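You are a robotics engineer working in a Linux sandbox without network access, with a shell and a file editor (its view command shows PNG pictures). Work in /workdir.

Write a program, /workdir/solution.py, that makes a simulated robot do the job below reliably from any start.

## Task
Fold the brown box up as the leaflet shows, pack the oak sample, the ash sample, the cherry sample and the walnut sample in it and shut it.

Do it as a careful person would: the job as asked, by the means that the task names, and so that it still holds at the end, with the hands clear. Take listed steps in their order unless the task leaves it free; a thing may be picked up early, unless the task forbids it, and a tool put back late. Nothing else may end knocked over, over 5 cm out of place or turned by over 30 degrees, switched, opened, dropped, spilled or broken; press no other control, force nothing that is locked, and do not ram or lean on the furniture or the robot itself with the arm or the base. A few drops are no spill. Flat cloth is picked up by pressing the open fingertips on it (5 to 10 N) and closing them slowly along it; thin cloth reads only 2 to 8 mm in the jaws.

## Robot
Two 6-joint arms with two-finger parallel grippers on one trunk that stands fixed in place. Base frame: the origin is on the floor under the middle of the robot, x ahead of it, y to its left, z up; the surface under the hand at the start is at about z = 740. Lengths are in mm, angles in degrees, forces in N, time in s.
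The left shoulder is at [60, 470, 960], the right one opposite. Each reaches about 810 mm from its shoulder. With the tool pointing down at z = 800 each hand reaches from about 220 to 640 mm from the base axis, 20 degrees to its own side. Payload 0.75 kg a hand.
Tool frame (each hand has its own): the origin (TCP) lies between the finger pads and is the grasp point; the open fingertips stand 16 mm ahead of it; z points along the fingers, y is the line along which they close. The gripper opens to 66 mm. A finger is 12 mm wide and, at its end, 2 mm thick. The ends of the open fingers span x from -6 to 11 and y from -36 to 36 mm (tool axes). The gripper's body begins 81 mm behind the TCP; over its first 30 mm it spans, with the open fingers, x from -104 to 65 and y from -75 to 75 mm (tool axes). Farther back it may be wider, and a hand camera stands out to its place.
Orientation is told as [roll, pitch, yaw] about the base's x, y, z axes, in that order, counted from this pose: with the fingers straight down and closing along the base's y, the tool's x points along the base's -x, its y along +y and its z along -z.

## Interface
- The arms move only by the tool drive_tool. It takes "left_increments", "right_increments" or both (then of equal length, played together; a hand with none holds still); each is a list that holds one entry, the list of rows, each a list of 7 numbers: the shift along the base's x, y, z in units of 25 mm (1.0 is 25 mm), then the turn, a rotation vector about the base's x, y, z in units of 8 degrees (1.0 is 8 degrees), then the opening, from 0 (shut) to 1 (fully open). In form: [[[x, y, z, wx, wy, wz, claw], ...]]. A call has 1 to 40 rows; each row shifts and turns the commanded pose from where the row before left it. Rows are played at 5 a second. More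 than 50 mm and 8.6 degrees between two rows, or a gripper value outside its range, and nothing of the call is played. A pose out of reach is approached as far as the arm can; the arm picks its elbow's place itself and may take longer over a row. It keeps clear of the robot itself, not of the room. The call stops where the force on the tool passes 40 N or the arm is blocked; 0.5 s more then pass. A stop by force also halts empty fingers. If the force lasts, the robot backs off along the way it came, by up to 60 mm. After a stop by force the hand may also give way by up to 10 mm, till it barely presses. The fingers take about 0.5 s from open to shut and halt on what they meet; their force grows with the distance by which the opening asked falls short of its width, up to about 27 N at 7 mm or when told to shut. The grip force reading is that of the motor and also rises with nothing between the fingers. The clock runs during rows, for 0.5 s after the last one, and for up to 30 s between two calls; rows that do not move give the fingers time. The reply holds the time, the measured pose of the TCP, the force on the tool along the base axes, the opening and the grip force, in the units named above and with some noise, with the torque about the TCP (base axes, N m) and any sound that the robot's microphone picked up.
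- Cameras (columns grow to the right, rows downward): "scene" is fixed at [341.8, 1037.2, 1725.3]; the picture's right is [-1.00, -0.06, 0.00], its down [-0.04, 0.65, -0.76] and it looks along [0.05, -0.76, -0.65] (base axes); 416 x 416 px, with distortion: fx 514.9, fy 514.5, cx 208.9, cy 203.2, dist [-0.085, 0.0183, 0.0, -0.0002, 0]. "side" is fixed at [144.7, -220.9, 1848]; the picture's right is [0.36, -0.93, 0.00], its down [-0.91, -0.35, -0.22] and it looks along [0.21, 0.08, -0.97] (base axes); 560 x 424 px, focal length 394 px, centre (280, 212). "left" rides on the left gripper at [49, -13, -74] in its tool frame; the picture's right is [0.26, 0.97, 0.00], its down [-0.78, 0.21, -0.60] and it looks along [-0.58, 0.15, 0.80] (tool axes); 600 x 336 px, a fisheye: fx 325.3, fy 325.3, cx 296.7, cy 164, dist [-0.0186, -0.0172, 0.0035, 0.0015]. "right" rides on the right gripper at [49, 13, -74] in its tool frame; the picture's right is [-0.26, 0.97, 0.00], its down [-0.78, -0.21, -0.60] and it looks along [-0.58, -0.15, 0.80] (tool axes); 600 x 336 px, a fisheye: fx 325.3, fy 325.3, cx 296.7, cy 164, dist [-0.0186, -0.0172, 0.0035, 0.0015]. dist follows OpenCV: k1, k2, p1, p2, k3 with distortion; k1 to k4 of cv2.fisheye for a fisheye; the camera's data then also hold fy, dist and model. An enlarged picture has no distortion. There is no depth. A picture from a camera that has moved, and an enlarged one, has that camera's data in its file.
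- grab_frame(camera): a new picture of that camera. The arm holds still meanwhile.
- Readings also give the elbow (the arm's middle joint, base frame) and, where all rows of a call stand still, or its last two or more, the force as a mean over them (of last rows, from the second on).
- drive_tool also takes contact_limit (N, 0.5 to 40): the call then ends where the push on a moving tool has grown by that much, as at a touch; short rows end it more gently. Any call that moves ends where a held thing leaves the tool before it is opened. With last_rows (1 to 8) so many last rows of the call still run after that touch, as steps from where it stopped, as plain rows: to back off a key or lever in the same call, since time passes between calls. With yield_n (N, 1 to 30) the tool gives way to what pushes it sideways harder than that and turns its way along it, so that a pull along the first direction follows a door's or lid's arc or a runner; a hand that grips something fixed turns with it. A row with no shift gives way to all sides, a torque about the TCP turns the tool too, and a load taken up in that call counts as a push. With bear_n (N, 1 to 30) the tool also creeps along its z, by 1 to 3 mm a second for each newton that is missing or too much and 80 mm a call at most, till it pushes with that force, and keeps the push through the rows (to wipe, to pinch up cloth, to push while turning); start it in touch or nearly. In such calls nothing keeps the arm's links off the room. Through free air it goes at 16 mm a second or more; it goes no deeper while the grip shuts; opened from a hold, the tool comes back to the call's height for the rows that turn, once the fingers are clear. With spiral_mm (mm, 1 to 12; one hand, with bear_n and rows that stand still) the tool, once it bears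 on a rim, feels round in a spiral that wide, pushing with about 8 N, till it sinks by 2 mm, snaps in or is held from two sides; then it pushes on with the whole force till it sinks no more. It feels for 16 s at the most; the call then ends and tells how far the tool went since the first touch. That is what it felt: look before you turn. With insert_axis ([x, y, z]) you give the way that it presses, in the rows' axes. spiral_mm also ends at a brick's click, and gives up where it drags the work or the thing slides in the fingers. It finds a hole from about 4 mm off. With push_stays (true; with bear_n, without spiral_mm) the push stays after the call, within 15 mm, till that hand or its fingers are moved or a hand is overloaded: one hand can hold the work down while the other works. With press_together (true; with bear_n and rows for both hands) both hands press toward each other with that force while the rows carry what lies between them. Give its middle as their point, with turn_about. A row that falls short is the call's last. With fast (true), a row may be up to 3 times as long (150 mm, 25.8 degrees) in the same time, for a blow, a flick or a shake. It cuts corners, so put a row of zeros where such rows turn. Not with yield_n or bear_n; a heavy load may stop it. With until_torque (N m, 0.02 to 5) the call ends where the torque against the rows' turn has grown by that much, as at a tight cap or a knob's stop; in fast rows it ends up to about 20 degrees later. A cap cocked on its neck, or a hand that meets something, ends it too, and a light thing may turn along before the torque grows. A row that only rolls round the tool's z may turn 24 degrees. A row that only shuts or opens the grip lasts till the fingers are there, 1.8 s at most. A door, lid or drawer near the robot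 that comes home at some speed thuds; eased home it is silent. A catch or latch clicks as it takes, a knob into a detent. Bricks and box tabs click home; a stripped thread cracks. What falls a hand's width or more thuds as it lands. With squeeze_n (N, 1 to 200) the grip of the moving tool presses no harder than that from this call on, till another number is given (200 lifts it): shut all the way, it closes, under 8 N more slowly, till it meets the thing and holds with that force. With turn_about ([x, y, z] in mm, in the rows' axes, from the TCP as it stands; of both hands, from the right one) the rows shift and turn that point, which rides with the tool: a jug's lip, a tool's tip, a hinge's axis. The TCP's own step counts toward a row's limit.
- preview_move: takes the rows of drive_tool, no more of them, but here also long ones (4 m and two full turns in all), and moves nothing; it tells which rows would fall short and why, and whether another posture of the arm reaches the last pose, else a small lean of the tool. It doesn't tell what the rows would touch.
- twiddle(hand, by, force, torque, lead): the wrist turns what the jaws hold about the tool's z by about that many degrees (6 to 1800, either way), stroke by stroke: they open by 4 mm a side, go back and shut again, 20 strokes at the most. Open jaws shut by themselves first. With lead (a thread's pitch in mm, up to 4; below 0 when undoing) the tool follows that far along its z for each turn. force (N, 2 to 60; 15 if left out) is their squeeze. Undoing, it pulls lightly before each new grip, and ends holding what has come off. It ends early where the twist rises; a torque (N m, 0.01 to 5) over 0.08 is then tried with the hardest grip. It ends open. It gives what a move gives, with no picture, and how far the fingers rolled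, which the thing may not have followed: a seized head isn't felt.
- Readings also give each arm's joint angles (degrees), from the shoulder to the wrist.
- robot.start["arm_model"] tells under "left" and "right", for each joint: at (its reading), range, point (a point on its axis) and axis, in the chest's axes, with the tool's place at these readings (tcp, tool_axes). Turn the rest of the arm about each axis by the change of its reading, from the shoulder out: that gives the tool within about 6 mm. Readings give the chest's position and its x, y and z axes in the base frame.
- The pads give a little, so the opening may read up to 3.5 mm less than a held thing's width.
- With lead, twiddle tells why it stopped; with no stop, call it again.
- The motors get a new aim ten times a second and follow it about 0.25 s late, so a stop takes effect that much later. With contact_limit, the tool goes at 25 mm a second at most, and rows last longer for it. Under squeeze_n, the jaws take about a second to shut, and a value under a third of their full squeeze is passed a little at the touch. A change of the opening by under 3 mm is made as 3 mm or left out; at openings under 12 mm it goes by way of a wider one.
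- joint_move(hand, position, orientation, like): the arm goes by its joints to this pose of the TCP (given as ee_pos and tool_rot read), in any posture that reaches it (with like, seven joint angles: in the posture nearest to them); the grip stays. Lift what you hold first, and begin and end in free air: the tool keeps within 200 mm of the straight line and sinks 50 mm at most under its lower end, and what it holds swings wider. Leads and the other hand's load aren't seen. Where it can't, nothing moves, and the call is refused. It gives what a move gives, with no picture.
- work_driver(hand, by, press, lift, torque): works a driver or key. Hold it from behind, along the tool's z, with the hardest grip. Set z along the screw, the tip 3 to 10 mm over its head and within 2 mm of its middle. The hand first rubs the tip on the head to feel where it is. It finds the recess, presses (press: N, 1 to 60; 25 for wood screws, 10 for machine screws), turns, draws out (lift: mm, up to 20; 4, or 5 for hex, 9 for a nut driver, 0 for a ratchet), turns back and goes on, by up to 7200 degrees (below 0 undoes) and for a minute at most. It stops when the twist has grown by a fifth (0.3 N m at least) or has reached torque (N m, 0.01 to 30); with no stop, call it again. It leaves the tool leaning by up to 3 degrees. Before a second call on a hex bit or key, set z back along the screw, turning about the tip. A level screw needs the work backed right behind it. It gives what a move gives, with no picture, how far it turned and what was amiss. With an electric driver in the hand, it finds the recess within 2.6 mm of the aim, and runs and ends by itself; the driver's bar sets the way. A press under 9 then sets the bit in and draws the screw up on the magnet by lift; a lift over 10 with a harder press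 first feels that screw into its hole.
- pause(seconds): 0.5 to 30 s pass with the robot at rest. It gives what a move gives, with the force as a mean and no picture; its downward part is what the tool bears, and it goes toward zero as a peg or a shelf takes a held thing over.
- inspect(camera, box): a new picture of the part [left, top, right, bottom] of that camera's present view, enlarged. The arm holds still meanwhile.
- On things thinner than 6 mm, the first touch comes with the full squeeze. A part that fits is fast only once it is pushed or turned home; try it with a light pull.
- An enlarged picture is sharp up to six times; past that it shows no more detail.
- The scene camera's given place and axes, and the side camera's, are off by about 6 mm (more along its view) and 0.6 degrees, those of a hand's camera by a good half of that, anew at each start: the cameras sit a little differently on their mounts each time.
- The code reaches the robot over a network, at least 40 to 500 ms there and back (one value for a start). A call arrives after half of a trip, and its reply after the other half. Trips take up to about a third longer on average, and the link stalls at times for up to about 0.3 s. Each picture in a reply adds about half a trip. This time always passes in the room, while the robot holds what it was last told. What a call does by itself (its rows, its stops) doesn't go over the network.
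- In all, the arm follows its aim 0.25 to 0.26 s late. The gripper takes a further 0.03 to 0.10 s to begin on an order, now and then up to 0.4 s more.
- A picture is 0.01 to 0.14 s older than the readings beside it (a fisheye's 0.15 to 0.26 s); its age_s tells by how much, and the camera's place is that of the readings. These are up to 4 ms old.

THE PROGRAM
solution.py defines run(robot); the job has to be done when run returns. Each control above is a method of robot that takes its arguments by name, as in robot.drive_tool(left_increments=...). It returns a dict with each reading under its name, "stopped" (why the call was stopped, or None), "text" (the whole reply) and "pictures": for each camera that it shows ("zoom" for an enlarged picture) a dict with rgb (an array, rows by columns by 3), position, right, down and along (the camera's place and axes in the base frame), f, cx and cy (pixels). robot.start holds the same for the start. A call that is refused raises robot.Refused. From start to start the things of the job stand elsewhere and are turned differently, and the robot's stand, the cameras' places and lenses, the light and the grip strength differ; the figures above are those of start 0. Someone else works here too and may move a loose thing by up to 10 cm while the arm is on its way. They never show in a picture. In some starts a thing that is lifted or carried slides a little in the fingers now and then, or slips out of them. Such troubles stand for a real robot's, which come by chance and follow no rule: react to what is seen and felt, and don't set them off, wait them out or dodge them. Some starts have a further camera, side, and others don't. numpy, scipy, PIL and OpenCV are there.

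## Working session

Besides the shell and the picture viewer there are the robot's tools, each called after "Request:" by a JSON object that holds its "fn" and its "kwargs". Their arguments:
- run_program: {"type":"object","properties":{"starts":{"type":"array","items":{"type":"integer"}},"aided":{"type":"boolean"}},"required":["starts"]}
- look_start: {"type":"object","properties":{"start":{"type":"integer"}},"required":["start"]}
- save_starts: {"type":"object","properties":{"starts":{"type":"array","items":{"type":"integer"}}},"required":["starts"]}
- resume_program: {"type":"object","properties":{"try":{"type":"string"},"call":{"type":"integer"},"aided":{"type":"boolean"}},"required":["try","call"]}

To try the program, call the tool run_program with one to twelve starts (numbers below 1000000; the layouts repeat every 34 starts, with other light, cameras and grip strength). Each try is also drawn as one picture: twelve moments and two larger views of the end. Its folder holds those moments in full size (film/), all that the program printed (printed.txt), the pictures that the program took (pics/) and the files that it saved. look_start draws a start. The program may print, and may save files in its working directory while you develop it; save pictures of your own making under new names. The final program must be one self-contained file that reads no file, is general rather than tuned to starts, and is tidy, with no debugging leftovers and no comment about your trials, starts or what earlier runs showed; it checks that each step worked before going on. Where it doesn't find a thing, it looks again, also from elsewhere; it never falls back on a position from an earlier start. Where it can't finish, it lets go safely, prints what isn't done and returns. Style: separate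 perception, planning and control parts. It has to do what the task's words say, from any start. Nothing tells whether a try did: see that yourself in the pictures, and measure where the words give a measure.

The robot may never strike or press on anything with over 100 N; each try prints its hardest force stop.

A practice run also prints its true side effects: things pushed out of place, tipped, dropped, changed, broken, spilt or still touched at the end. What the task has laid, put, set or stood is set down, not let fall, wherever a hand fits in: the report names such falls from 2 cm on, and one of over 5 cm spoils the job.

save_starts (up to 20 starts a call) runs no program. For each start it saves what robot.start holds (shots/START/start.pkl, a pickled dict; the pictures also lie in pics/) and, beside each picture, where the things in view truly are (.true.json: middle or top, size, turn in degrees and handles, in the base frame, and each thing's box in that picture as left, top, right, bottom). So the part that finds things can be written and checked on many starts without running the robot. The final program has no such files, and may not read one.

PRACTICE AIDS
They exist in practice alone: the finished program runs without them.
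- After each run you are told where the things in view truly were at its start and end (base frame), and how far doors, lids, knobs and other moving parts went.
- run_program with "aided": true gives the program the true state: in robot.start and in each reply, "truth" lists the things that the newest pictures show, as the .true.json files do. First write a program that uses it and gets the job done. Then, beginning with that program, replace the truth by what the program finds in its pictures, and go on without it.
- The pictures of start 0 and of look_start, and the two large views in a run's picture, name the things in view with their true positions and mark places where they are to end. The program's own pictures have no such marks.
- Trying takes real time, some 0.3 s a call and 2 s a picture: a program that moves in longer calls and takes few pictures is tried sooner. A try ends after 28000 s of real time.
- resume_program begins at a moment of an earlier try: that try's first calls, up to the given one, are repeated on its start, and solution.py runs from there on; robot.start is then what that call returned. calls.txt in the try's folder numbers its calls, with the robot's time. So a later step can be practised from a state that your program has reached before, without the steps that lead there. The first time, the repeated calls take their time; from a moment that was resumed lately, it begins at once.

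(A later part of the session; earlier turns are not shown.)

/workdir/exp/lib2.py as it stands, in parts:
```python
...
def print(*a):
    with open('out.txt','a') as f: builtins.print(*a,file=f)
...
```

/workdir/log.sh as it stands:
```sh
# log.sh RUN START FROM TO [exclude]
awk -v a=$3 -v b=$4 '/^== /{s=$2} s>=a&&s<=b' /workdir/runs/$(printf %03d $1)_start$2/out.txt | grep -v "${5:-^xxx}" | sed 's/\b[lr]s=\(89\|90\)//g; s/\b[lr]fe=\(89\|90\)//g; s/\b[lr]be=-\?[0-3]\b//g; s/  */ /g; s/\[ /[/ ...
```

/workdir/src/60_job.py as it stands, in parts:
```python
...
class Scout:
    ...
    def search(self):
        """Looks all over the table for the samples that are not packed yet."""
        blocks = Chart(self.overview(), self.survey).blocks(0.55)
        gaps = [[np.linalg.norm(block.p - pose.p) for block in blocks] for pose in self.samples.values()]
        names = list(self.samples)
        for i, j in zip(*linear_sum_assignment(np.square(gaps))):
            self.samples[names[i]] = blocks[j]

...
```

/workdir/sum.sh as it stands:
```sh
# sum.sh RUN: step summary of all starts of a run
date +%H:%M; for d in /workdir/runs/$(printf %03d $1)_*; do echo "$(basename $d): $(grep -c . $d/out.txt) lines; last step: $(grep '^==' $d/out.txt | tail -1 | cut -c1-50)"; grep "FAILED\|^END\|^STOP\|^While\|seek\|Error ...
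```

```bash
cd /workdir; rm -rf src_bak_1400 src_bak_1530; cp -r src src_bak_run58; ./sum.sh 58 | grep -v "^END" | cut -c1-150; ./log.sh 58 6859 21 21 "settle" | sed 's/\b\(fw\|iw\|wt\|[lr]be\)=[0-9]*//g; s/  */ /g' | head -120
```

```text
16:20
058_start1075: 446 lines; last step: == 21 shutting the box real 905 oak[426, -22, 753]
STOP stopped in row 3 (right hand): the held thing left the tool; the commanded pose is now the measured one []
058_start11348: 415 lines; last step: == 21 shutting the box real 823 oak[429, -24, 753]
  seek [397 -70] 1 was [397.  -70.1   0.7] | rfe=-11 lbe=-7 rbe=-11 ls=84 rs=85
058_start116: 424 lines; last step: == 21 shutting the box real 865 oak[430, -20, 753]
STOP stopped in row 3 (right hand): the held thing left the tool; the commanded pose is now the measured one []
STOP stopped in row 3 (right hand): the held thing left the tool; the commanded pose is now the measured one []
058_start170029: 424 lines; last step: == 21 shutting the box real 845 oak[427, -15, 753]
STOP stopped in row 3 (right hand): the held thing left the tool; the commanded pose is now the measured one []
058_start1722: 418 lines; last step: == 21 shutting the box real 838 oak[426, -18, 753]
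  seek [387 -66] 10 was [397. -66.   2.] | 
STOP stopped in row 3 (right hand): the held thing left the tool; the commanded pose is now the measured one []
058_start2641: 416 lines; last step: == 21 shutting the box real 788 oak[435, -18, 753]
058_start34028: 414 lines; last step: == 21 shutting the box real 814 oak[436, -17, 753]
058_start3424: 471 lines; last step: == 21 shutting the box real 934 oak[431, -21, 753]
STOP stopped in row 3 (right hand): the held thing left the tool; the commanded pose is now the measured one []
058_start355: 444 lines; last step: == 21 shutting the box real 885 oak[429, -25, 753]
  seek [397 -66] 14 was [397. -66.   2.] | 
While folding the far front ear: the front ear+ stays at only -27 degrees.
  seek [413 -65] 5 was [393.1 -65.2   1.3] | lfe=-4 lbe=-4
058_start680030: 404 lines; last step: == 21 shutting the box real 844 oak[432, -18, 753]
  seek [407 -76] 14 was [397. -66.   2.] | 
STOP stopped in row 3 (right hand): the held thing left the tool; the commanded pose is now the measured one []
STOP stopped in row 3 (right hand): the held thing left the tool; the commanded pose is now the measured one []
058_start6859: 533 lines; last step: == 21 shutting the box real 984 oak[435, -10, 753]
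STOP stopped in row 3 (right hand): the held thing left the tool; the commanded pose is now the measured one []
While shutting the box: the lid does not stay shut.
While shutting the box: the lid's wings do not go in.
  seek [424 -109] 9 was [403.5 -58.7   1.2] | lf=28 l=57 llw=89 wt=87 bw=53 lfe=90 lbe=89 rlw=95 fw=89 iw=93
  seek [397 -66] 6 was [397. -66.   2.] | l=56 llw=89 lf=28 bw=53 rlw=95 lbe=89 rbe=90 wt=86 fw=89 iw=93
While shutting the box: the lid's wings do not go in.
FAILED 21 shutting the box
058_start699: 414 lines; last step: == 21 shutting the box real 835 oak[431, -23, 753]
== 21 shutting the box real 984 oak[435, -10, 753]-90/0 ash[435, -96, 753]-90/0 che[374, -15, 753]-89/0 wal[372, -94, 753]91/0
1033 see_lid<shut L[1 478 128] e[-3 -1 -2] F[-0 -0 -3] w66 lf=47 llw=92 rlw=97 bw=39 B(1,-1,-1) 
1037 see_lid<shut R[-0 -101 167] e[-0 0 -2] F[-6 -3 -1] w66 lf=47 bw=39 B(1,-1,-1) 
 fitting [{'back': 40, 'lid': 0, 'flap': 45}, {'back': 40, 'lid': 0, 'flap': 45}] | lf=47 bw=39
 missing right 0.000 | 
 see right True [136. 193. 0.3 0.9] [402.1 -59.8 0.7] [-0.5 -0.3 -0. ] B(2,-0,-1)
1037 hold<hold_roll lf=47 bw=39 B(2,-0,-1) 
1046 hold<hold_roll R[-0 -88 74] e[-0 0 -1] F[0 0 1] w51 lf=47 bw=39 B(2,-0,-1) 
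1048 hold<hold_roll R[0 -88 56] e[0 -0 0] F[-1 1 3] w51 lf=47 bw=39 B(2,-0,-1) 
1050 hold<hold_roll R[-2 -90 50] e[-2 -2 -3] F[-2 -1 19] w51 lf=47 bw=39 B(2,-0,-1) 
1056 swing<lower_lid L[3 308 117] e[3 -1 2] F[1 0 3] w66 lf=47 rlw=97 llw=92 B(2,-0,-1) 
1060 swing<lower_lid L[-2 190 176] e[-2 -2 1] F[-1 0 -2] w66 lf=47 l=2 llw=92 rlw=97 B(2,-0,-1) 
1064 swing<lower_lid L[-2 35 113] e[-2 -2 3] F[-4 2 4] w66 l=42 llw=92 rlw=97 bw=90 lf=46 B(2,-0,-1) 
1066 withdraw<lower_lid R[2 -167 115] e[2 1 2] F[4 1 -3] w51 l=42 llw=92 rlw=97 bw=90 lf=46 B(2,-0,-1) 
1068 lower_lid<shut L[-2 27 84] e[-2 -1 2] F[-3 3 5] w66 l=66 bw=90 lf=46 llw=92 rlw=97 B(2,-0,-1) 
1073 tuck_flap<shut R[0 -162 165] e[0 1 1] F[-2 -1 -0] w51 l=66 bw=90 lf=46 llw=92 rlw=97 B(2,-0,-1) 
1076 tuck_flap<shut R[-2 -94 128] e[-2 -2 1] F[-2 -1 2] w51 l=66 lf=46 bw=90 llw=92 rlw=97 B(2,-0,-1) 
1079 tuck_flap<shut R[3 -96 105] e[3 -1 -1] F[5 4 -0] w51 lf=46 l=68 bw=90 llw=92 rlw=97 B(2,-0,-1) 
1081 withdraw<tuck_flap L[1 90 91] e[1 1 -1] F[5 -4 -2] w66 lf=46 bw=90 l=68 rlw=97 B(2,-0,-1) 
1085 tuck_flap<shut L[0 96 8] e[0 1 2] F[-2 5 2] w66 bw=90 lf=46 l=68 rlw=97 B(2,-0,0) 
1088 tuck_flap<shut L[-0 96 1] e[-0 1 1] F[-3 6 24] w65 bw=90 lf=46 l=68 rlw=97 B(2,-1,0) 
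1090 tuck_flap<shut R[1 -81 80] e[1 1 -2] F[1 -3 3] w52 bw=86 lf=63 l=82 llw=92 B(2,-2,-1) 
1092 tuck_flap<shut R[0 -80 77] e[0 -4 -0] F[-4 -9 1] w52 bw=87 lf=62 l=83 rlw=96 B(1,-1,0) 
1093 tuck_flap<shut R[0 -80 66] e[0 -1 1] F[-1 -5 2] w51 bw=87 lf=49 l=88 llw=91 B(1,1,0) 
1095 tuck_flap<shut R[-4 -77 63] e[-4 5 4] F[-3 -7 3] w51 bw=87 lf=36 l=89 llw=91 B(1,1,0) 
1102 tuck_flap<shut R[-1 -93 55] e[-1 -3 2] F[-6 -7 8] w50 bw=88 lf=9 l=90 llw=91 B(3,1,0) 
1105 tuck_flap<shut R[1 -92 125] e[1 -2 2] F[-0 -0 -2] w51 bw=85 lf=26 l=70 llw=91 B(3,-1,0) 
1108 tuck_flap<shut L[1 130 121] e[1 -0 1] F[2 -2 -2] w66 lf=27 l=70 bw=84 llw=91 rlw=95 B(3,-1,0) 
1113 see_lid<shut L[4 478 129] e[-0 -0 -1] F[4 -2 -1] w66 lf=27 l=70 llw=91 rlw=95 B(3,-1,0) 
1117 see_lid<shut R[1 -103 170] e[1 -2 1] F[6 4 0] w66 lf=28 llw=91 rlw=95 l=54 B(3,-1,0) 
 fitting [{'back': 52, 'lid': 52, 'flap': 45}, {'back': 52, 'lid': 52, 'flap': 45}] | lf=28 llw=91 rlw=95 l=54
 missing right 0.000 | 
 see right True [129. 220. 0.3 0.8] [403.5 -58.7 1.2] [1.5 -0.7 0.5] B(1,-0,-0)
While shutting the box: the lid does not stay shut.
1121 let_go<attempt L[4 479 129] e[-2 0 -1] F[-2 -0 -3] w66 lf=28 llw=91 rlw=95 l=54 B(1,-0,-0) 
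1122 lift<let_go L[7 480 139] e[0 1 -1] F[0 -0 -2] w66 lf=28 llw=91 rlw=95 l=54 B(1,-0,-0) 
1123 let_go<attempt R[-1 -102 170] e[1 -1 1] F[4 4 0] w66 lf=28 llw=91 rlw=95 l=54 B(1,-0,-0) 
1124 lift<let_go R[-1 -102 179] e[1 -2 -0] F[1 1 -3] w66 lf=28 llw=91 rlw=95 l=54 B(1,-0,-0) 
1128 recover<attempt L[6 480 128] e[0 2 -2] F[-0 1 1] w66 R[-10 -361 131] e[1 1 1] F[5 -1 -1] w66 l=54 bw=50 rlw=95 llw=91 B(1,-0,-0) 
1132 find_box<lay_out L[-57 272 205] e[-1 -2 1] F[-5 3 -0] w66 R[-69 -163 212] e[-1 -1 -2] F[-3 -4 -0] w66 l=54 lf=28 llw=91 rlw=95 bw=50 B(1,-0,-0) 
 missing left 0.000 | 
 missing right 0.000 | 
 see left True [33. 212. 0.1 0.7] [405.7 -59.7 2.2] [2.2 -1. 1. ] B(-1,1,-1)
 see right True [117. 288. 0.2 1.1] [404.8 -58.2 1.3] [-1. 1.5 -0.9] B(0,-1,-0)
1137 see_lid<shut L[7 479 132] e[1 1 2] F[4 -0 -1] w66 lf=28 llw=91 l=54 rlw=95 B(0,-1,-0) 
1140 see_lid<shut R[0 -101 171] e[0 -0 2] F[-5 -3 -0] w66 lf=28 rlw=95 llw=91 l=54 B(0,-1,-0) 
 fitting [{'back': 52, 'lid': 52, 'flap': 45}, {'back': 52, 'lid': 52, 'flap': 45}] | lf=28 rlw=95 llw=91 l=54 
 missing right 0.001 | 
 see right True [147. 219. 0.3 0.7] [403.5 -58.7 1.2] [-1.2 -0.6 -0.1] B(1,-0,-0)
1140 hold<hold_roll lf=28 rlw=95 llw=91 l=54 B(1,-0,-0) 
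1149 hold<hold_roll R[1 -88 74] e[1 0 -1] F[-0 -0 1] w51 llw=91 rlw=95 l=54 B(1,-0,-0) 
1150 hold<hold_roll R[-1 -87 57] e[-1 1 1] F[-0 -0 2] w51 llw=91 rlw=95 l=54 B(1,-0,-0) 
1152 hold<hold_roll R[-3 -89 50] e[-3 -1 -3] F[-3 -1 20] w51 llw=91 rlw=95 l=54 B(1,-0,-0) 
1159 swing<lower_lid L[-4 95 205] e[-4 -3 -2] F[-1 2 1] w66 lf=28 l=54 llw=91 rlw=95 bw=50 B(1,-0,-0) 
1161 swing<lower_lid L[-1 98 163] e[-1 0 1] F[2 -0 2] w66 l=54 lf=28 rlw=95 llw=91 bw=50 B(1,-0,-0) 
1164 swing<lower_lid L[13 40 143] e[13 3 32] F[-10 21 23] w66 l=62 lf=28 llw=90 rlw=95 bw=61 B(14,-14,-2) 
1166 withdraw<lower_lid R[0 -168 114] e[0 0 1] F[4 2 -3] w51 l=61 llw=90 rlw=95 bw=63 lf=28 B(15,-30,1) 
1168 lower_lid<shut L[7 30 90] e[7 1 7] F[-3 5 7] w66 l=61 bw=63 llw=89 rlw=95 lf=28 B(16,-55,2) 
While shutting the box: the lid's wings do not go in.
1169 let_go<attempt L[7 29 90] e[7 1 7] F[-3 3 3] w66 l=60 bw=63 llw=89 rlw=95 lf=28 B(16,-56,2) 
1170 lift<let_go L[6 30 95] e[6 2 -2] F[1 -0 -3] w66 l=60 bw=61 llw=89 rlw=95 lf=28 B(16,-56,2) 
1172 let_go<attempt R[-1 -168 114] e[-1 0 1] F[4 1 -3] w65 l=60 bw=61 llw=89 rlw=95 lf=28 B(16,-56,2) 
1173 lift<let_go R[-0 -168 123] e[-0 -0 0] F[-1 0 -2] w65 l=60 bw=61 llw=89 rlw=95 lf=28 B(16,-56,2) 
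1179 recover<attempt L[11 480 128] e[4 1 -2] F[1 -1 1] w66 R[-13 -361 129] e[-2 -0 -1] F[-1 1 1] w65 lf=28 llw=89 rlw=95 l=57 B(16,-56,2) 
1184 find_box<lay_out L[-47 264 167] e[-1 -0 2] F[-1 2 0] w66 R[-86 -179 280] e[0 -1 -1] F[-5 -3 -2] w65 lf=28 l=57 llw=89 bw=53 rlw=95 B(16,-56,
 missing left 0.278 | 
 missing right 0.109 | 
 seek [424 -109] 9 was [403.5 -58.7 1.2] | lf=28 l=57 llw=89 bw=53 rlw=95 
 see left False [0 0 0 0] [423.5 -108.7 9.2] [0. 0. 0.] B(-3,-5,-6)
 see right True [77. 255. 0.1 2.1] [422.2 -114.7 3.2] [-1.3 -6. -6. ] B(-1,1,-0)
1190 tow<lay_out R[1 -88 79] e[1 0 4] F[-1 -0 2] w40 rlw=95 lf=28 l=57 llw=89 B(-1,1,-0) 
1193 tow<lay_out R[0 -87 30] e[0 1 -0] F[-1 -1 3] w9 rlw=95 llw=89 B(-1,1,-0) 
1196 tow<lay_out R[-23 -38 30] e[1 0 0] F[-4 -3 1] w9 l=56 rlw=95 B(-23,49,-1) 
1197 grip<tow R[-23 -37 30] e[1 1 0] F[-1 -1 2] w40 l=56 rlw=95 B(-22,50,-1) 
1199 lift<tow R[-24 -38 74] e[-0 0 -1] F[-1 -0 -3] w40 rlw=95 llw=89 l=56 lf=28 B(-22,50,-1) 
1203 find_box<lay_out L[-43 266 165] e[1 1 -0] F[1 1 1] w66 R[-84 -175 280] e[-1 1 -0] F[3 3 1] w65 l=56 llw=89 lf=28 bw=53 rlw=95 B(0,0,0) 
 missing left 0.000 | 
 missing right 0.134 | 
 seek [397 -66] 6 was [397. -66. 2.] | l=56 llw=89 lf=28 bw=53 rlw=95 
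 see left False [0 0 0 0] [397. -66. 6.] [0. 0. 0.] B(0,0,-4)
 see right True [44. 253. 0.1 0.9] [397.7 -66.7 2.4] [0.7 -0.7 -3.6] B(-1,1,-0)
1209 see_lid<shut L[22 487 130] e[-1 1 0] F[3 -1 -2] w66 lf=28 llw=89 l=56 rlw=95 B(-1,1,-0) 
1212 see_lid<shut R[1 -102 168] e[1 -1 -1] F[-4 -4 -2] w65 lf=28 rlw=95 l=56 llw=89 B(-1,1,-0) 
 fitting [{'back': 54, 'lid': 54, 'flap': 45}, {'back': 54, 'lid': 54, 'flap': 45}] | lf=28 rlw=95 l=56 llw=89 
 missing right 0.001 | 
 see right True [126. 210. 0.3 1.3] [396.6 -66.5 2. ] [-1.1 0.2 -0.4] B(0,1,-0)
1212 hold<hold_roll lf=28 rlw=95 l=56 llw=89 B(0,1,-0) 
1221 hold<hold_roll R[2 -88 75] e[2 0 0] F[1 1 2] w50 rlw=95 llw=89 l=56 lf=28 B(0,1,-0) 
1222 hold<hold_roll R[-1 -87 57] e[-1 1 1] F[-1 0 2] w50 llw=89 rlw=95 l=56 B(0,1,-0) 
1224 hold<hold_roll R[-3 -89 50] e[-3 -1 -3] F[-3 -1 19] w50 llw=89 rlw=95 l=56 B(0,1,-0) 
1231 swing<lower_lid L[-2 85 201] e[-2 -3 0] F[-1 0 1] w66 lf=28 l=56 rlw=95 llw=89 bw=53 B(0,1,-0) 
1233 swing<lower_lid L[-0 88 158] e[-0 -0 1] F[-0 -1 2] w66 l=56 lf=28 rlw=95 llw=89 bw=53 B(0,1,-0) 
1236 swing<lower_lid L[12 40 141] e[12 3 31] F[-10 23 24] w66 l=62 lf=28 rlw=95 llw=88 bw=62 B(12,-13,-2) 
1238 withdraw<lower_lid R[-0 -166 113] e[-0 2 0] F[4 1 -2] w50 l=60 lf=28 rlw=94 llw=86 bw=64 B(14,-16,-2) 
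1240 lower_lid<shut L[6 30 91] e[6 1 9] F[-2 6 6] w66 l=60 bw=65 llw=85 rlw=94 lf=28 B(16,-52,1) 
While shutting the box: the lid's wings do not go in.
1242 let_go<attempt L[7 30 90] e[7 1 8] F[-3 4 5] w66 l=60 bw=65 llw=85 rlw=94 lf=28 B(16,-52,1) 
1243 lift<let_go L[6 31 97] e[6 2 1] F[2 -3 -3] w66 l=59 bw=63 llw=85 rlw=94 lf=28 B(16,-52,1) 
1244 let_go<attempt R[-1 -168 113] e[-1 0 0] F[3 1 -2] w64 l=59 bw=63 llw=85 rlw=94 lf=28 B(16,-52,1) 
1245 lift<let_go R[-1 -167 123] e[-1 1 -0] F[-1 -0 -3] w64 l=59 bw=62 llw=85 rlw=94 lf=28 B(16,-52,1) 
FAILED 21 shutting the box
END real 1175 clock 1245 l=59 bw=62 llw=85 rlw=94 lf=28 oak[446, -83, 753]-88/0 ash[446, -150, 753]-88/0 che[381, -85, 753]-86/0 wal[382, 
```

```bash
cd /workdir; for d in runs/058_start*; do s=${d##*start}; echo "-- $s"; ./log.sh 58 $s 21 21 "settle" | grep "tuck_flap<shut R" | sed -n '3,9p' | python3 -c "
import sys,re
o=[]
for l in sys.stdin:
    g=lambda k:(re.search(r'\b'+k+r'=(-?\d+)',l) or [0,'?'])[1]
    p=re.search(r'R\[(\S+) (\S+) (\S+)\]',l); o.append(f\"({p[2]},{p[3]}) b{g('bw')} l{g('l')} f{g('lf')}\")
print(' | '.join(o))"; done
```

```text
-- 1075
(-97,107) b90 l67 f45 | (-80,84) b86 l75 f85 | (-77,76) b86 l77 f94 | (-75,65) b86 l80 f102 | (-80,59) b87 l84 f92 | (-94,49) b88 l93 f86 | (-92,122) b88 l93 f86
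-- 11348
(-97,105) b90 l67 f44 | (-82,79) b86 l76 f88 | (-76,79) b86 l76 f100 | (-74,69) b86 l79 f107 | (-78,62) b86 l82 f101 | (-92,50) b88 l92 f87 | (-92,124) b88 l92 f87
-- 116
(-97,104) b90 l68 f44 | (-80,81) b86 l76 f89 | (-76,78) b86 l76 f98 | (-75,66) b86 l80 f105 | (-79,61) b87 l84 f97 | (-93,50) b88 l93 f86 | (-93,123) b88 l93 f86
-- 170029
(-97,107) b90 l68 f44 | (-81,83) b86 l77 f83 | (-78,78) b86 l79 f93 | (-76,67) b86 l82 f103 | (-79,61) b87 l84 f98 | (-92,53) b88 l93 f87 | (-91,124) b88 l93 f87
-- 1722
(-98,104) b90 l69 f46 | (-82,81) b86 l77 f85 | (-76,77) b86 l77 f98 | (-75,66) b86 l80 f105 | (-78,61) b87 l84 f99 | (-92,52) b88 l93 f87 | (-90,124) b88 l93 f87
-- 2641
(-96,105) b90 l68 f45 | (-81,80) b86 l77 f84 | (-76,79) b86 l77 f95 | (-76,66) b86 l81 f102 | (-79,62) b86 l83 f96 | (-92,52) b88 l92 f87 | (-92,123) b88 l92 f87
-- 34028
(-96,105) b90 l68 f45 | (-81,82) b86 l76 f90 | (-77,78) b86 l76 f101 | (-76,65) b86 l80 f109 | (-80,60) b87 l84 f101 | (-94,52) b88 l93 f87 | (-93,123) b88 l93 f87
-- 3424
(-97,106) b90 l67 f44 | (-82,81) b86 l77 f81 | (-78,77) b86 l77 f92 | (-76,66) b86 l80 f100 | (-79,61) b87 l83 f93 | (-93,51) b88 l93 f87 | (-93,124) b88 l93 f87
-- 355
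(-97,106) b90 l69 f47 | (-79,81) b86 l77 f92 | (-76,76) b86 l78 f102 | (-75,67) b86 l81 f107 | (-77,63) b87 l83 f103 | (-93,54) b88 l93 f87 | (-91,125) b88 l93 f87
-- 680030
(-97,106) b90 l68 f45 | (-81,83) b86 l76 f90 | (-76,77) b86 l77 f102 | (-75,66) b86 l80 f109 | (-79,61) b87 l84 f101 | (-93,52) b88 l93 f87 | (-93,122) b88 l93 f87
-- 6859
(-96,105) b90 l68 f46 | (-81,80) b86 l82 f63 | (-80,77) b87 l83 f62 | (-80,66) b87 l88 f49 | (-77,63) b87 l89 f36 | (-93,55) b88 l90 f9 | (-92,125) b85 l70 f26
-- 699
(-94,108) b90 l66 f46 | (-77,85) b85 l74 f93 | (-77,78) b86 l76 f98 | (-76,66) b86 l79 f106 | (-80,60) b87 l83 f97 | (-96,49) b88 l93 f87 | (-96,122) b88 l93 f87
```

```bash
cd /workdir; cat exp/moved.py; python3 exp/moved.py 58 | cut -c1-200; grep -h "^offsets" runs/058*/out.txt | cut -c1-100; cat > exp/chk.py <<'EOF'
"""chk.py RUN..: estimates of the checks beside the truth"""
import sys,glob,re,collections
N={'side+':'rs','side-':'ls','front ear+':'rfe','front ear-':'lfe','back ear+':'rbe','back ear-':'lbe','wing+':'rlw','wing-':'llw','flap':'lf','front':'fw','top':'wt','back':'bw'}
R=collections.defaultdict(list)
for run in sys.argv[1:]:
  for d in sorted(glob.glob(f'/workdir/runs/{int(run):03d}_*')):
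    mirror=int(d.split('start')[1])%34 in (17,18,32); known={}
    for l in open(d+'/out.txt'):
        if l.startswith('=='): step=int(l.split()[1])
        known.update({k:int(v) for k,v in re.findall(r'\b([a-z]+)=(-?\d+)',l)})
        m=re.match(r"  ear_angle (.*) (-?\d+) \|",l)
        f=re.match(r"  fitting (\[.*\])(?: margin (\S+))? \|",l)
        if m: name,v=m[1],m[2]
        elif f:
            a,b=eval(f[1]); name=list(b)[0]; v=str(b[name])
            if f[2]: v=f'{a[name]}m{f[2]}'
            if 'lid' in b: R[step,'gape'].append(f"{a['back']+a['lid']}-{b['back']+b['lid']}/{known.get('bw',0)+known.get('l',0)}"); continue
        else: continue
        k=N[name]
        if mirror and k[0] in 'rl' and k!='lf': k={'r':'l','l':'r'}[k[0]]+k[1:]
        R[step,name].append(f"{v}/{known.get(k)}")
for k in sorted(R): print(*k,':',' '.join(R[k]))
EOF
python3 exp/chk.py 58; cat runs/058*/out.txt | awk '/^== /{s=$2} /missing/{if($3>0.04) printf "%s:%s ", s,$3} END{print ""}'; cat runs/058*/out.txt | awk '/^== /{s=$2} /  see /{n[s]++; if($3=="False") f[s]++} END{for(k in n) printf "%s:%d/%d ", k,f[k],n[k]; print ""}'
```

```text
exec(open('/workdir/exp/dev.py').read())
for d in sorted(d for r in sys.argv[1:] for d in glob.glob(f'/workdir/runs/{int(r):03d}_*')):
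    last={}
    for a,r,s in loadlog(d+'/log.pkl'):
        tips=[np.array(r[h+'_ee_pos']) for h in ('left','right')]
        for t in r.get('truth',[]):
            if t['name']=='brown box' or t['name'].endswith('sample') and 'goal' not in t['name']:
                c=np.array(t['centre'],float); n=t['name']
                if n in last:
                    c0,tips0=last[n]; lim=330 if n=='brown box' else 70
                    near=min(np.linalg.norm(p-c0) for p in tips0+tips); low=min(p[2] for p in tips0+tips)
                    if np.linalg.norm(c-c0)>12 and (near>lim or low>790): print(d[-11:],r['clock'],n,c0,c,round(near))
                last[n]=(c,tips)
8_start1075 43.3 oak sample [424. 321. 780.] [486. 351. 780.] 17
8_start1075 80.1 ash sample [ 504. -264.  777.] [ 509. -339.  778.] 14
8_start1075 102.6 walnut sample [ 279. -233.  781.] [ 399. -379.  777.] 19
8_start1075 759.0 oak sample [485. 351. 780.] [423. 149. 945.] 16
8_start1075 764.3 oak sample [423. 149. 945.] [428. -23. 782.] 17
8_start1075 798.0 ash sample [ 506. -338.  780.] [ 427. -100.  821.] 12
8_start1075 799.9 ash sample [ 427. -100.  821.] [ 430. -101.  779.] 18
8_start1075 829.0 cherry sample [425. 453. 782.] [361. 145. 945.] 16
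8_start1075 834.3 cherry sample [361. 145. 945.] [366. -25. 782.] 17
8_start1075 866.4 walnut sample [ 399. -379.  781.] [ 366. -104.  827.] 14
8_start1075 868.3 walnut sample [ 366. -104.  827.] [ 368. -102.  782.] 15
_start11348 42.0 ash sample [ 401. -342.  780.] [ 409. -372.  781.] 16
_start11348 66.5 cherry sample [426. 294. 779.] [487. 356. 781.] 17
_start11348 705.8 oak sample [389. 420. 782.] [427. 145. 959.] 14
_start11348 711.2 oak sample [427. 145. 959.] [433. -26. 786.] 18
_start11348 742.1 ash sample [ 407. -371.  779.] [ 430. -105.  824.] 18
_start11348 744.0 ash sample [ 430. -105.  824.] [ 433. -103.  782.] 16
_start11348 774.2 cherry sample [482. 355. 779.] [364. 144. 956.] 17
_start11348 779.7 cherry sample [364. 144. 956.] [372. -27. 783.] 19
_start11348 813.9 walnut sample [ 545. -364.  776.] [ 369. -106.  822.] 17
_start11348 815.8 walnut sample [ 369. -106.  822.] [ 368. -104.  781.] 14
58_start116 66.1 walnut sample [ 526. -365.  778.] [ 511. -385.  781.] 15
58_start116 724.8 oak sample [428. 377. 780.] [430. 151. 946.] 14
58_start116 730.1 oak sample [430. 151. 946.] [432. -21. 787.] 12
58_start116 763.8 ash sample [ 353. -419.  782.] [ 430. -100.  824.] 15
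58_start116 765.9 ash sample [ 430. -100.  824.] [ 431. -102.  779.] 21
58_start116 794.5 cherry sample [518. 317. 778.] [369. 151. 945.] 15
58_start116 799.7 cherry sample [369. 151. 945.] [369. -18. 783.] 14
58_start116 833.7 walnut sample [ 508. -386.  777.] [ 368. -105.  819.] 17
58_start116 835.6 walnut sample [ 368. -105.  819.] [ 368. -106.  777.] 21
start170029 74.7 cherry sample [472. 229. 777.] [417. 441. 779.] 15
start170029 725.8 oak sample [498. 356. 780.] [423. 153. 959.] 13
start170029 731.3 oak sample [423. 153. 959.] [427. -17. 784.] 12
start170029 764.9 ash sample [ 415. -382.  780.] [430. -98. 826.] 14
start170029 766.8 ash sample [430. -98. 826.] [433. -96. 783.] 9
start170029 798.6 cherry sample [415. 441. 781.] [360. 152. 959.] 13
start170029 804.1 cherry sample [360. 152. 959.] [367. -19. 785.] 13
8_start1722 44.1 oak sample [508. 161. 776.] [518. 319. 778.] 19
8_start1722 84.0 cherry sample [441. 235. 779.] [420. 367. 781.] 19
8_start1722 703.1 oak sample [517. 321. 779.] [423. 152. 945.] 18
8_start1722 708.3 oak sample [423. 152. 945.] [427. -19. 781.] 20
8_start1722 748.4 ash sample [ 311. -486.  781.] [429. -99. 826.] 14
8_start1722 751.1 ash sample [429. -99. 826.] [431. -98. 782.] 13
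8_start1722 779.7 cherry sample [420. 370. 780.] [359. 150. 943.] 18
8_start1722 784.9 cherry sample [359. 150. 943.] [368. -19. 781.] 20
8_start1722 818.9 walnut sample [ 413. -472.  781.] [ 368. -100.  826.] 14
8_start1722 820.8 walnut sample [ 368. -100.  826.] [369. -98. 781.] 13
8_start2641 56.1 oak sample [500. 244. 777.] [444. 383. 779.] 17
8_start2641 91.8 ash sample [ 512. -273.  776.] [ 521. -332.  779.] 20
8_start2641 675.9 oak sample [445. 384. 779.] [436. 152. 945.] 15
8_start2641 681.1 oak sample [436. 152. 945.] [439. -14. 782.] 13
8_start2641 714.3 ash sample [ 523. -327.  779.] [437. -97. 823.] 16
8_start2641 716.2 ash sample [437. -97. 823.] [437. -98. 781.] 14
8_start2641 744.6 cherry sample [545. 346. 780.] [372. 149. 947.] 13
8_start2641 749.8 cherry sample [372. 149. 947.] [378. -22. 786.] 11
8_start2641 784.3 walnut sample [ 450. -476.  780.] [ 378. -101.  823.] 17
8_start2641 786.1 walnut sample [ 378. -101.  823.] [ 375. -103.  780.] 15
_start34028 35.8 ash sample [ 534. -277.  750.] [ 572. -337.  750.] 41
_start34028 689.8 oak sample [385. 515. 781.] [426. 155. 959.] 14
_start34028 695.2 oak sample [426. 155. 959.] [439. -18. 784.] 16
_start34028 727.3 ash sample [ 499. -356.  777.] [438. -95. 822.] 17
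_start34028 729.2 ash sample [438. -95. 822.] [441. -92. 780.] 17
_start34028 758.2 cherry sample [504. 398. 778.] [365. 152. 959.] 15
_start34028 763.6 cherry sample [365. 152. 959.] [376. -20. 781.] 17
_start34028 803.7 walnut sample [377. -96. 818.] [379. -97. 781.] 16
8_start3424 44.1 oak sample [389. 286. 780.] [489. 358. 779.] 16
8_start3424 56.4 ash sample [ 391. -287.  750.] [ 381. -343.  750.] 43
8_start3424 80.3 ash sample [ 365. -339.  781.] [ 404. -373.  780.] 16
8_start3424 103.9 walnut sample [ 510. -309.  776.] [ 520. -328.  777.] 19
8_start3424 791.3 oak sample [489. 355. 779.] [431. 152. 953.] 15
8_start3424 796.7 oak sample [431. 152. 953.] [432. -20. 780.] 18
8_start3424 830.0 ash sample [ 406. -371.  782.] [ 426. -102.  823.] 17
8_start3424 831.9 ash sample [ 426. -102.  823.] [429. -99. 781.] 20
8_start3424 863.3 cherry sample [390. 397. 782.] [366. 154. 958.] 12
8_start3424 868.8 cherry sample [366. 154. 958.] [369. -16. 785.] 12
8_start3424 900.8 walnut sample [ 519. -328.  777.] [ 366. -102.  819.] 19
8_start3424 902.7 walnut sample [ 366. -102.  819.] [ 368. -100.  780.] 19
58_start355 47.1 oak sample [506. 104. 775.] [522. 361. 777.] 22
58_start355 70.8 cherry sample [465. 262. 779.] [412. 363. 780.] 16
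58_start355 730.4 oak sample [524. 358. 778.] [419. 148. 940.] 17
58_start355 735.6 oak sample [419. 148. 940.] [431. -23. 779.] 21
58_start355 769.0 ash sample [ 364. -427.  782.] [ 432. -105.  825.] 13
58_start355 770.8 ash sample [ 432. -105.  825.] [ 438. -103.  780.] 16
58_start355 803.0 cherry sample [413. 361. 780.] [358. 145. 946.] 16
58_start355 808.2 cherry sample [358. 145. 946.] [370. -29. 787.] 16
58_start355 840.6 walnut sample [ 464. -467.  781.] [ 372. -109.  821.] 12
58_start355 842.4 walnut sample [ 372. -109.  821.] [ 376. -111.  781.] 15
start680030 69.5 cherry sample [312. 319. 780.] [405. 365. 779.] 18
start680030 724.8 oak sample [521. 369. 778.] [423. 152. 943.] 17
start680030 730.3 oak sample [423. 152. 943.] [432. -18. 781.] 20
start680030 762.6 ash sample [ 531. -371.  776.] [434. -97. 821.] 17
start680030 764.6 ash sample [434. -97. 821.] [435. -96. 779.] 19
start680030 796.0 cherry sample [403. 368. 779.] [361. 151. 943.] 17
start680030 801.4 cherry sample [361. 151. 943.] [373. -23. 785.] 20
start680030 837.6 walnut sample [ 411. -491.  779.] [371. -97. 821.] 16
start680030 839.5 walnut sample [371. -97. 821.] [372. -96. 780.] 18
8_start6859 96.4 ash sample [ 304. -264.  781.] [ 410. -407.  780.] 16
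8_start6859 145.1 walnut sample [ 488. -320.  779.] [ 509. -334.  779.] 20
8_start6859 887.9 oak sample [371. 527. 781.] [431. 157. 959.] 17
8_start6859 893.5 oak sample [431. 157. 959.] [437. -13. 785.] 17
8_start6859 931.6 ash sample [ 412. -408.  781.] [438. -92. 825.] 17
8_start6859 933.6 ash sample [438. -92. 825.] [435. -95. 780.] 21
8_start6859 974.1 cherry sample [512. 348. 779.] [370. 155. 957.] 16
8_start6859 979.7 cherry sample [370. 155. 957.] [373. -15. 779.] 18
8_start6859 1015.6 walnut sample [ 508. -335.  778.] [373. -96. 819.] 18
8_start6859 1017.7 walnut sample [373. -96. 819.] [372. -95. 777.] 21
8_start6859 1163.7 brown box [405. -59. 741.] [418. -72. 741.] 126
8_start6859 1163.7 oak sample [436.  -9. 753.] [450. -31. 753.] 141
8_start6859 1163.7 ash sample [436. -94. 753.] [ 447. -109.  753.] 93
8_start6859 1163.7 cherry sample [374. -14. 753.] [388. -29. 753.] 149
8_start6859 1163.7 walnut sample [373. -93. 753.] [ 385. -106.  753.] 102
8_start6859 1166.1 brown box [418. -72. 741.] [419. -88. 741.] 126
8_start6859 1166.1 oak sample [450. -31. 753.] [450. -51. 753.] 126
8_start6859 1166.1 ash sample [ 447. -109.  753.] [ 451. -123.  753.] 91
8_start6859 1166.1 cherry sample [388. -29. 753.] [387. -52. 753.] 125
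8_start6859 1166.1 walnut sample [ 385. -106.  753.] [ 388. -122.  753.] 101
8_start6859 1168.2 brown box [419. -88. 741.] [ 421. -113.  741.] 127
8_start6859 1168.2 oak sample [450. -51. 753.] [453. -74. 753.] 102
8_start6859 1168.2 ash sample [ 451. -123.  753.] [ 454. -147.  753.] 148
8_start6859 1168.2 cherry sample [387. -52. 753.] [389. -78. 753.] 102
8_start6859 1168.2 walnut sample [ 388. -122.  753.] [ 390. -147.  753.] 146
8_start6859 1195.7 oak sample [453. -75. 753.] [429. -28. 753.] 104
8_start6859 1195.7 cherry sample [389. -78. 753.] [365. -30. 753.] 88
8_start6859 1235.8 brown box [397. -66. 741.] [409. -79. 741.] 127
8_start6859 1235.8 oak sample [429. -28. 753.] [442. -41. 753.] 141
8_start6859 1235.8 ash sample [ 429. -101.  753.] [ 440. -114.  753.] 93
8_start6859 1235.8 cherry sample [365. -30. 753.] [379. -42. 753.] 149
8_start6859 1235.8 walnut sample [366. -99. 753.] [ 377. -111.  753.] 104
8_start6859 1240.2 brown box [411. -82. 741.] [ 414. -118.  741.] 120
8_start6859 1240.2 oak sample [444. -51. 753.] [446. -83. 753.] 101
8_start6859 1240.2 ash sample [ 442. -118.  753.] [ 446. -150.  753.] 139
8_start6859 1240.2 cherry sample [379. -49. 753.] [381. -85. 753.] 99
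8_start6859 1240.2 walnut sample [ 378. -115.  753.] [ 382. -151.  753.] 137
58_start699 47.6 walnut sample [ 385. -244.  779.] [ 420. -499.  775.] 19
58_start699 681.7 oak sample [402. 526. 782.] [432. 150. 959.] 13
58_start699 687.2 oak sample [432. 150. 959.] [431. -22. 782.] 17
58_start699 721.6 ash sample [ 462. -396.  780.] [ 429. -102.  826.] 18
58_start699 723.5 ash sample [ 429. -102.  826.] [434. -98. 782.] 17
58_start699 759.1 cherry sample [516. 314. 778.] [367. 149. 958.] 15
58_start699 764.7 cherry sample [367. 149. 958.] [371. -21. 782.] 15
58_start699 787.9 walnut sample [ 422. -502.  750.] [ 489. -515.  750.] 43
58_start699 817.2 walnut sample [ 489. -513.  779.] [365. -97. 821.] 17
58_start699 819.1 walnut sample [365. -97. 821.] [369. -97. 784.] 16
offsets ['scene', 'side'] [-1.   0.2 -0.1 -0.8  1.  -0.5] [ 0.7  0.2 -0.3  1.6 -3.  -2.4] {'oak': '[
offsets ['scene', 'side'] [ 1.3  0.6 -0.5 -3.4 -1.   3.2] [-1.2  0.2 -0.3  2.5  0.8 -0.1] {'oak': '[
offsets ['scene', 'side'] [-1.8 -0.4 -0.2  2.2  2.6 -0.3] [ 1.7  0.2 -0.1 -2.5 -2.6 -1.5] {'oak': '[
offsets ['scene', 'side'] [-0.9 -0.3  0.3  2.2 -0.7 -1.4] [-2.3 -0.8  0.1  6.   1.4 -1.3] {'oak': '[
offsets ['scene', 'side'] [ 1.1  0.3 -0.2 -2.5 -0.6 -1.4] [-0.2  0.  -0.   0.7  0.3 -2.9] {'oak': '[
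offsets ['scene', 'side'] [-1.  -0.2  0.2  2.7  0.4 -2.8] [-1.5  0.   0.5  4.  -0.6 -1.2] {'oak': '[
offsets ['scene', 'side'] [ 0.8  0.1  0.2 -1.7 -0.9 -1. ] [-0.7 -0.   0.1  0.8  1.4 -3. ] {'oak': '[
offsets ['scene', 'side'] [-0.9  0.3 -0.8  2.   2.2  1.2] [ 1.5  0.3  0.4 -3.5 -1.5  1.6] {'oak': '[
offsets ['scene', 'side'] [-0.8  0.2 -0.1 -1.   1.2  2.7] [ 1.4 -0.  -0.3 -0.9 -2.2 -1.7] {'oak': '[
offsets ['scene', 'side'] [ 1.7  0.4 -0.3 -5.1 -0.5  2.9] [ 0.9  0.1 -0.1 -2.2 -0.3 -0.1] {'oak': '[
offsets ['scene', 'side'] [ 0.8  0.6 -0.5 -1.8  0.6  0.1] [ 1.9  0.2 -0.1 -4.7 -0.7 -2.7] {'oak': '[
offsets ['scene', 'side'] [ 0.8  0.   0.  -2.6 -0.1 -0.6] [-0.4  0.5 -0.1  1.3 -0.3 -1. ] {'oak': '[
3 side+ : 88/85 88/85 88/86 112/86 112/88 112/86 112/91 88/85 112/91 112/90 88/85 88/85
4 side- : 92/85 92/84 92/86 112/84 92/88 92/85 92/85 92/86 104/83 92/86 92/86 88/84
5 front ear+ : 87/86 84/86 84/86 87/86 87/87 84/85 84/85 84/84 -27/-36 87/86 87/86 84/84 81/83
6 front ear- : 81/80 81/80 78/81 81/81 84/81 81/81 81/81 87/81 84/82 81/83 81/82 81/80
7 side+ : 84/85 88/86 84/86 88/87 88/89 84/86 112/92 84/86 112/91 88/90 84/86 84/85
7 side- : 88/86 84/84 88/86 84/85 92/88 88/85 88/85 92/86 84/83 88/86 88/86 88/85
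8 top : 92/51 112/51 56/52 112/54 60/49 60/53 56/56 112/51 60/52 112/53 60/52 112/54
9 front : 90m3859/90 90m4105/90 90m3575/90 90m3185/90 90m4777/90 90m3588/90 90m3022/90 90m3527/90 90m4092/90 90m2921/90 90m4617/90 90m4488/90
11 wing+ : 112/100 112/100 112/100 112/100 112/100 112/100 112/101 112/100 112/99 112/100 112/97 112/100
12 wing- : 112/94 112/93 112/96 112/92 100/95 112/91 112/94 112/86 100/93 112/94 112/93 112/93
13 flap : 48/45 48/45 48/45 48/45 48/44 48/45 48/46 48/43 48/44 52/46 52/47 48/47
14 back ear+ : 87/88 90/86 87/88 87/86 90/88 84/88 90/86 87/86 87/89 84/84 87/90 87/88
15 back ear- : 87/88 87/89 87/90 90/90 87/86 87/88 87/90 87/90 87/88 90/90 87/89 90/90
16 back : 16/None 16/None 16/None 16/None 16/1 16/1 20/None 16/None 16/None 16/1 20/None 16/None
16 gape : 36-36/49 36-40/49 36-36/48 40-40/49 36-36/48 36-36/45 36-40/50 40-40/47 36-36/48 36-36/49 36-40/50 36-40/50
21 gape : 36-40/48 176-180/181 36-40/48 176-180/180 36-36/48 176-180/181 40-40/48 176-180/181 40-40/48 176-180/181 36-36/35 176-180/180 36-40/49 176-180/181 40-40/47 176-180/181 36-36/36 176-180/181 36-36/48 176-180/181 40-40/50 104-104/138 104-104/104 108-108/109 40-40/50 176-180/181
0:0.060 2:0.056 16:0.045 0:0.050 0:0.067 0:0.060 0:0.134 2:0.046 2:0.043 2:0.049 5:0.086 14:0.074 16:0.060 2:0.059 2:0.048 2:0.051 0:0.047 2:0.108 2:0.061 5:0.059 2:0.076 2:0.071 5:0.043 13:0.061 16:0.045 2:0.056 2:0.128 2:0.046 5:0.110 5:0.069 2:0.090 2:0.081 2:0.063 16:0.048 21:0.278 21:0.109 21:0.134 2:0.064 13:0.055 
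0:0/143 2:0/72 3:0/15 4:0/15 5:2/15 6:0/12 8:0/12 11:0/22 12:0/15 13:0/12 14:0/12 15:0/12 16:0/24 21:3/32 
```

```bash
cd /workdir; sed -i 's/if np.linalg.norm(c-c0)>12 and (near>lim or low>790)/if np.linalg.norm(c-c0)>12 and near>lim/' exp/moved.py
F='s/\b\(fw\|iw\|wt\|lf\)=[0-9]*//g; s/B(.*//; s/<[a-z_]*//; s/  */ /g'
for s in 355 34028 116 699; do echo "-- $s"; ./log.sh 58 $s 3 4 "settle\|see\|missing" | grep "sweep" | sed -n '2,3p;7,8p' | sed "$F"; done
for s in 3424 2641 699 116; do echo "-- $s"; ./log.sh 58 $s 11 12 "settle\|see\|missing" | grep "sweep" | sed -n '2,3p;7,8p' | sed "$F"; done;  ./log.sh 58 116 11 11 "settle\|missing" | grep "nip" | sed "$F"
```

```text
-- 355
146 sweep R[63 -54 37] e[-0 1 4] F[5 1 -1] w66 rs=119 
154 sweep R[49 -55 16] e[-6 -0 -8] F[10 1 11] w66 rfe=-71 rs=159 rbe=-70 
210 sweep R[-59 -56 35] e[5 -1 2] F[-7 -5 4] w66 ls=120 rbe=-35 
217 sweep R[-53 -55 21] e[2 -0 -3] F[-10 1 11] w66 ls=142 lfe=-17 lbe=-17 rbe=-35 rfe=-35 
-- 34028
177 sweep R[65 -55 35] e[1 -0 2] F[7 2 0] w66 rs=124 
185 sweep R[48 -55 17] e[-7 -0 -8] F[12 1 8] w66 rfe=-71 rs=159 rbe=-71 
218 sweep R[-58 -56 35] e[6 -1 2] F[-3 -1 2] w66 ls=126 rbe=-36 rs=91 rfe=-36 
225 sweep R[-52 -57 21] e[3 -2 -3] F[-8 2 11] w66 ls=146 lfe=-26 lbe=-26 rbe=-36 rs=91 rfe=-36 
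-- 116
168 sweep R[64 -55 33] e[0 0 -0] F[7 3 0] w66 rs=123 
176 sweep R[51 -55 23] e[-4 -0 -2] F[13 1 10] w66 rs=148 rbe=-30 rfe=-31 
210 sweep R[-60 -57 34] e[4 -2 1] F[-7 -4 4] w66 ls=128 rbe=-13 rs=86 rfe=-13 
217 sweep R[-52 -57 22] e[3 -2 -3] F[-10 1 11] w66 lfe=-30 ls=147 lbe=-30 rbe=-13 rs=86 rfe=-13 
-- 699
128 sweep R[64 -54 33] e[0 1 0] F[8 3 -1] w66 rs=120 
136 sweep R[49 -55 21] e[-6 0 -4] F[11 1 7] w66 rs=145 rbe=-25 rfe=-25 
172 sweep R[-62 -57 34] e[2 -2 1] F[-7 -4 4] w66 ls=122 rbe=-10 rs=84 rfe=-10 
179 sweep R[-51 -56 22] e[4 -1 -3] F[-8 1 9] w66 ls=145 lfe=-24 lbe=-24 rbe=-10 rs=84 rfe=-10 
-- 3424
535 sweep L[61 243 22] e[4 -2 3] F[6 -2 2] w66 rlw=133 lbe=-12 rbe=-11 
541 sweep L[49 245 6] e[-4 0 -5] F[4 -1 6] w66 rlw=172 lbe=-12 rbe=-11 
597 sweep L[-66 248 18] e[-9 3 -2] F[-10 5 6] w66 llw=100 lbe=-12 rbe=-11 rlw=100 
603 sweep L[-54 246 10] e[-1 1 -1] F[-9 6 6] w66 llw=150 lbe=-12 rbe=-11 rlw=100 
-- 2641
449 sweep L[59 243 24] e[2 -2 5] F[6 -1 1] w66 rlw=134 lbe=-10 rbe=-12 
455 sweep L[49 243 7] e[-4 -2 -4] F[3 -1 4] w66 rlw=172 lbe=-10 rbe=-12 
487 sweep L[-57 244 21] e[-0 -1 1] F[-5 3 7] w66 llw=131 lbe=-10 rbe=-12 rlw=100 
493 sweep L[-51 244 11] e[1 -1 0] F[-2 1 6] w66 llw=156 lbe=-10 rbe=-12 rlw=100 
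-- 699
443 sweep L[61 245 22] e[4 -0 3] F[8 -2 1] w66 rlw=128 lbe=-9 rbe=-9 
449 sweep L[50 245 6] e[-3 -0 -5] F[3 -2 4] w66 rlw=171 lbe=-9 rbe=-9 
483 sweep L[-56 246 21] e[1 1 2] F[-7 3 7] w66 llw=130 lbe=-9 rbe=-9 rlw=100 
489 sweep L[-49 246 10] e[4 1 -0] F[-3 3 6] w66 llw=160 lbe=-9 rbe=-9 rlw=100 
-- 116
483 sweep L[57 244 20] e[0 -1 1] F[6 -2 2] w66 rlw=148 lbe=-12 rbe=-13 
489 sweep L[50 246 9] e[-2 1 -2] F[4 -1 7] w66 rlw=172 lbe=-12 rbe=-13 
522 sweep L[-55 247 22] e[2 2 2] F[-5 3 7] w66 llw=134 rbe=-13 lbe=-12 rlw=100 
528 sweep L[-49 246 10] e[4 1 -1] F[-1 2 7] w66 llw=165 rbe=-13 lbe=-12 rlw=100 
434 nip L[77 241 45] e[-2 -4 2] F[-0 1 1] w51 lbe=-13 rbe=-13 
436 nip L[79 248 6] e[0 3 -1] F[-5 3 2] w51 lbe=-13 rbe=-13 
440 nip L[72 244 4] e[1 -1 1] F[14 -4 2] w53 lbe=-13 rbe=-13 
441 nip L[72 244 4] e[0 -1 1] F[4 3 22] w53 lbe=-13 rbe=-13 
447 nip L[73 244 4] e[1 -1 1] F[4 4 24] w52 lbe=-12 rbe=-13 
450 nip L[71 244 4] e[-1 -1 1] F[13 -4 20] w52 rlw=8 lbe=-12 rbe=-13 
453 nip L[64 244 -0] e[-8 -1 -3] F[4 1 21] w32 rlw=11 lbe=-12 rbe=-13 
456 nip L[73 245 9] e[1 -0 4] F[-6 4 2] w66 rlw=11 lbe=-12 rbe=-13 
458 nip L[78 244 43] e[-1 -1 0] F[1 -2 -3] w66 rlw=11 lbe=-12 rbe=-13 
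460 nip L[80 243 9] e[1 -2 2] F[-6 4 0] w51 rlw=11 lbe=-12 rbe=-13 
463 nip L[71 243 5] e[0 -2 2] F[13 -3 5] w53 rlw=11 lbe=-12 rbe=-13 
464 nip L[72 243 4] e[-0 -2 1] F[2 4 25] w52 rlw=10 lbe=-12 rbe=-13 
470 nip L[73 243 4] e[1 -2 1] F[8 1 26] w50 rlw=11 lbe=-12 rbe=-13 
473 nip L[72 243 4] e[0 -2 1] F[14 -5 22] w49 rlw=18 lbe=-12 rbe=-13 
476 nip L[72 243 4] e[-0 -2 1] F[10 -4 23] w47 rlw=44 lbe=-12 rbe=-13 
478 nip L[73 247 7] e[1 2 2] F[-5 3 1] w66 rlw=18 lbe=-12 rbe=-13 
```

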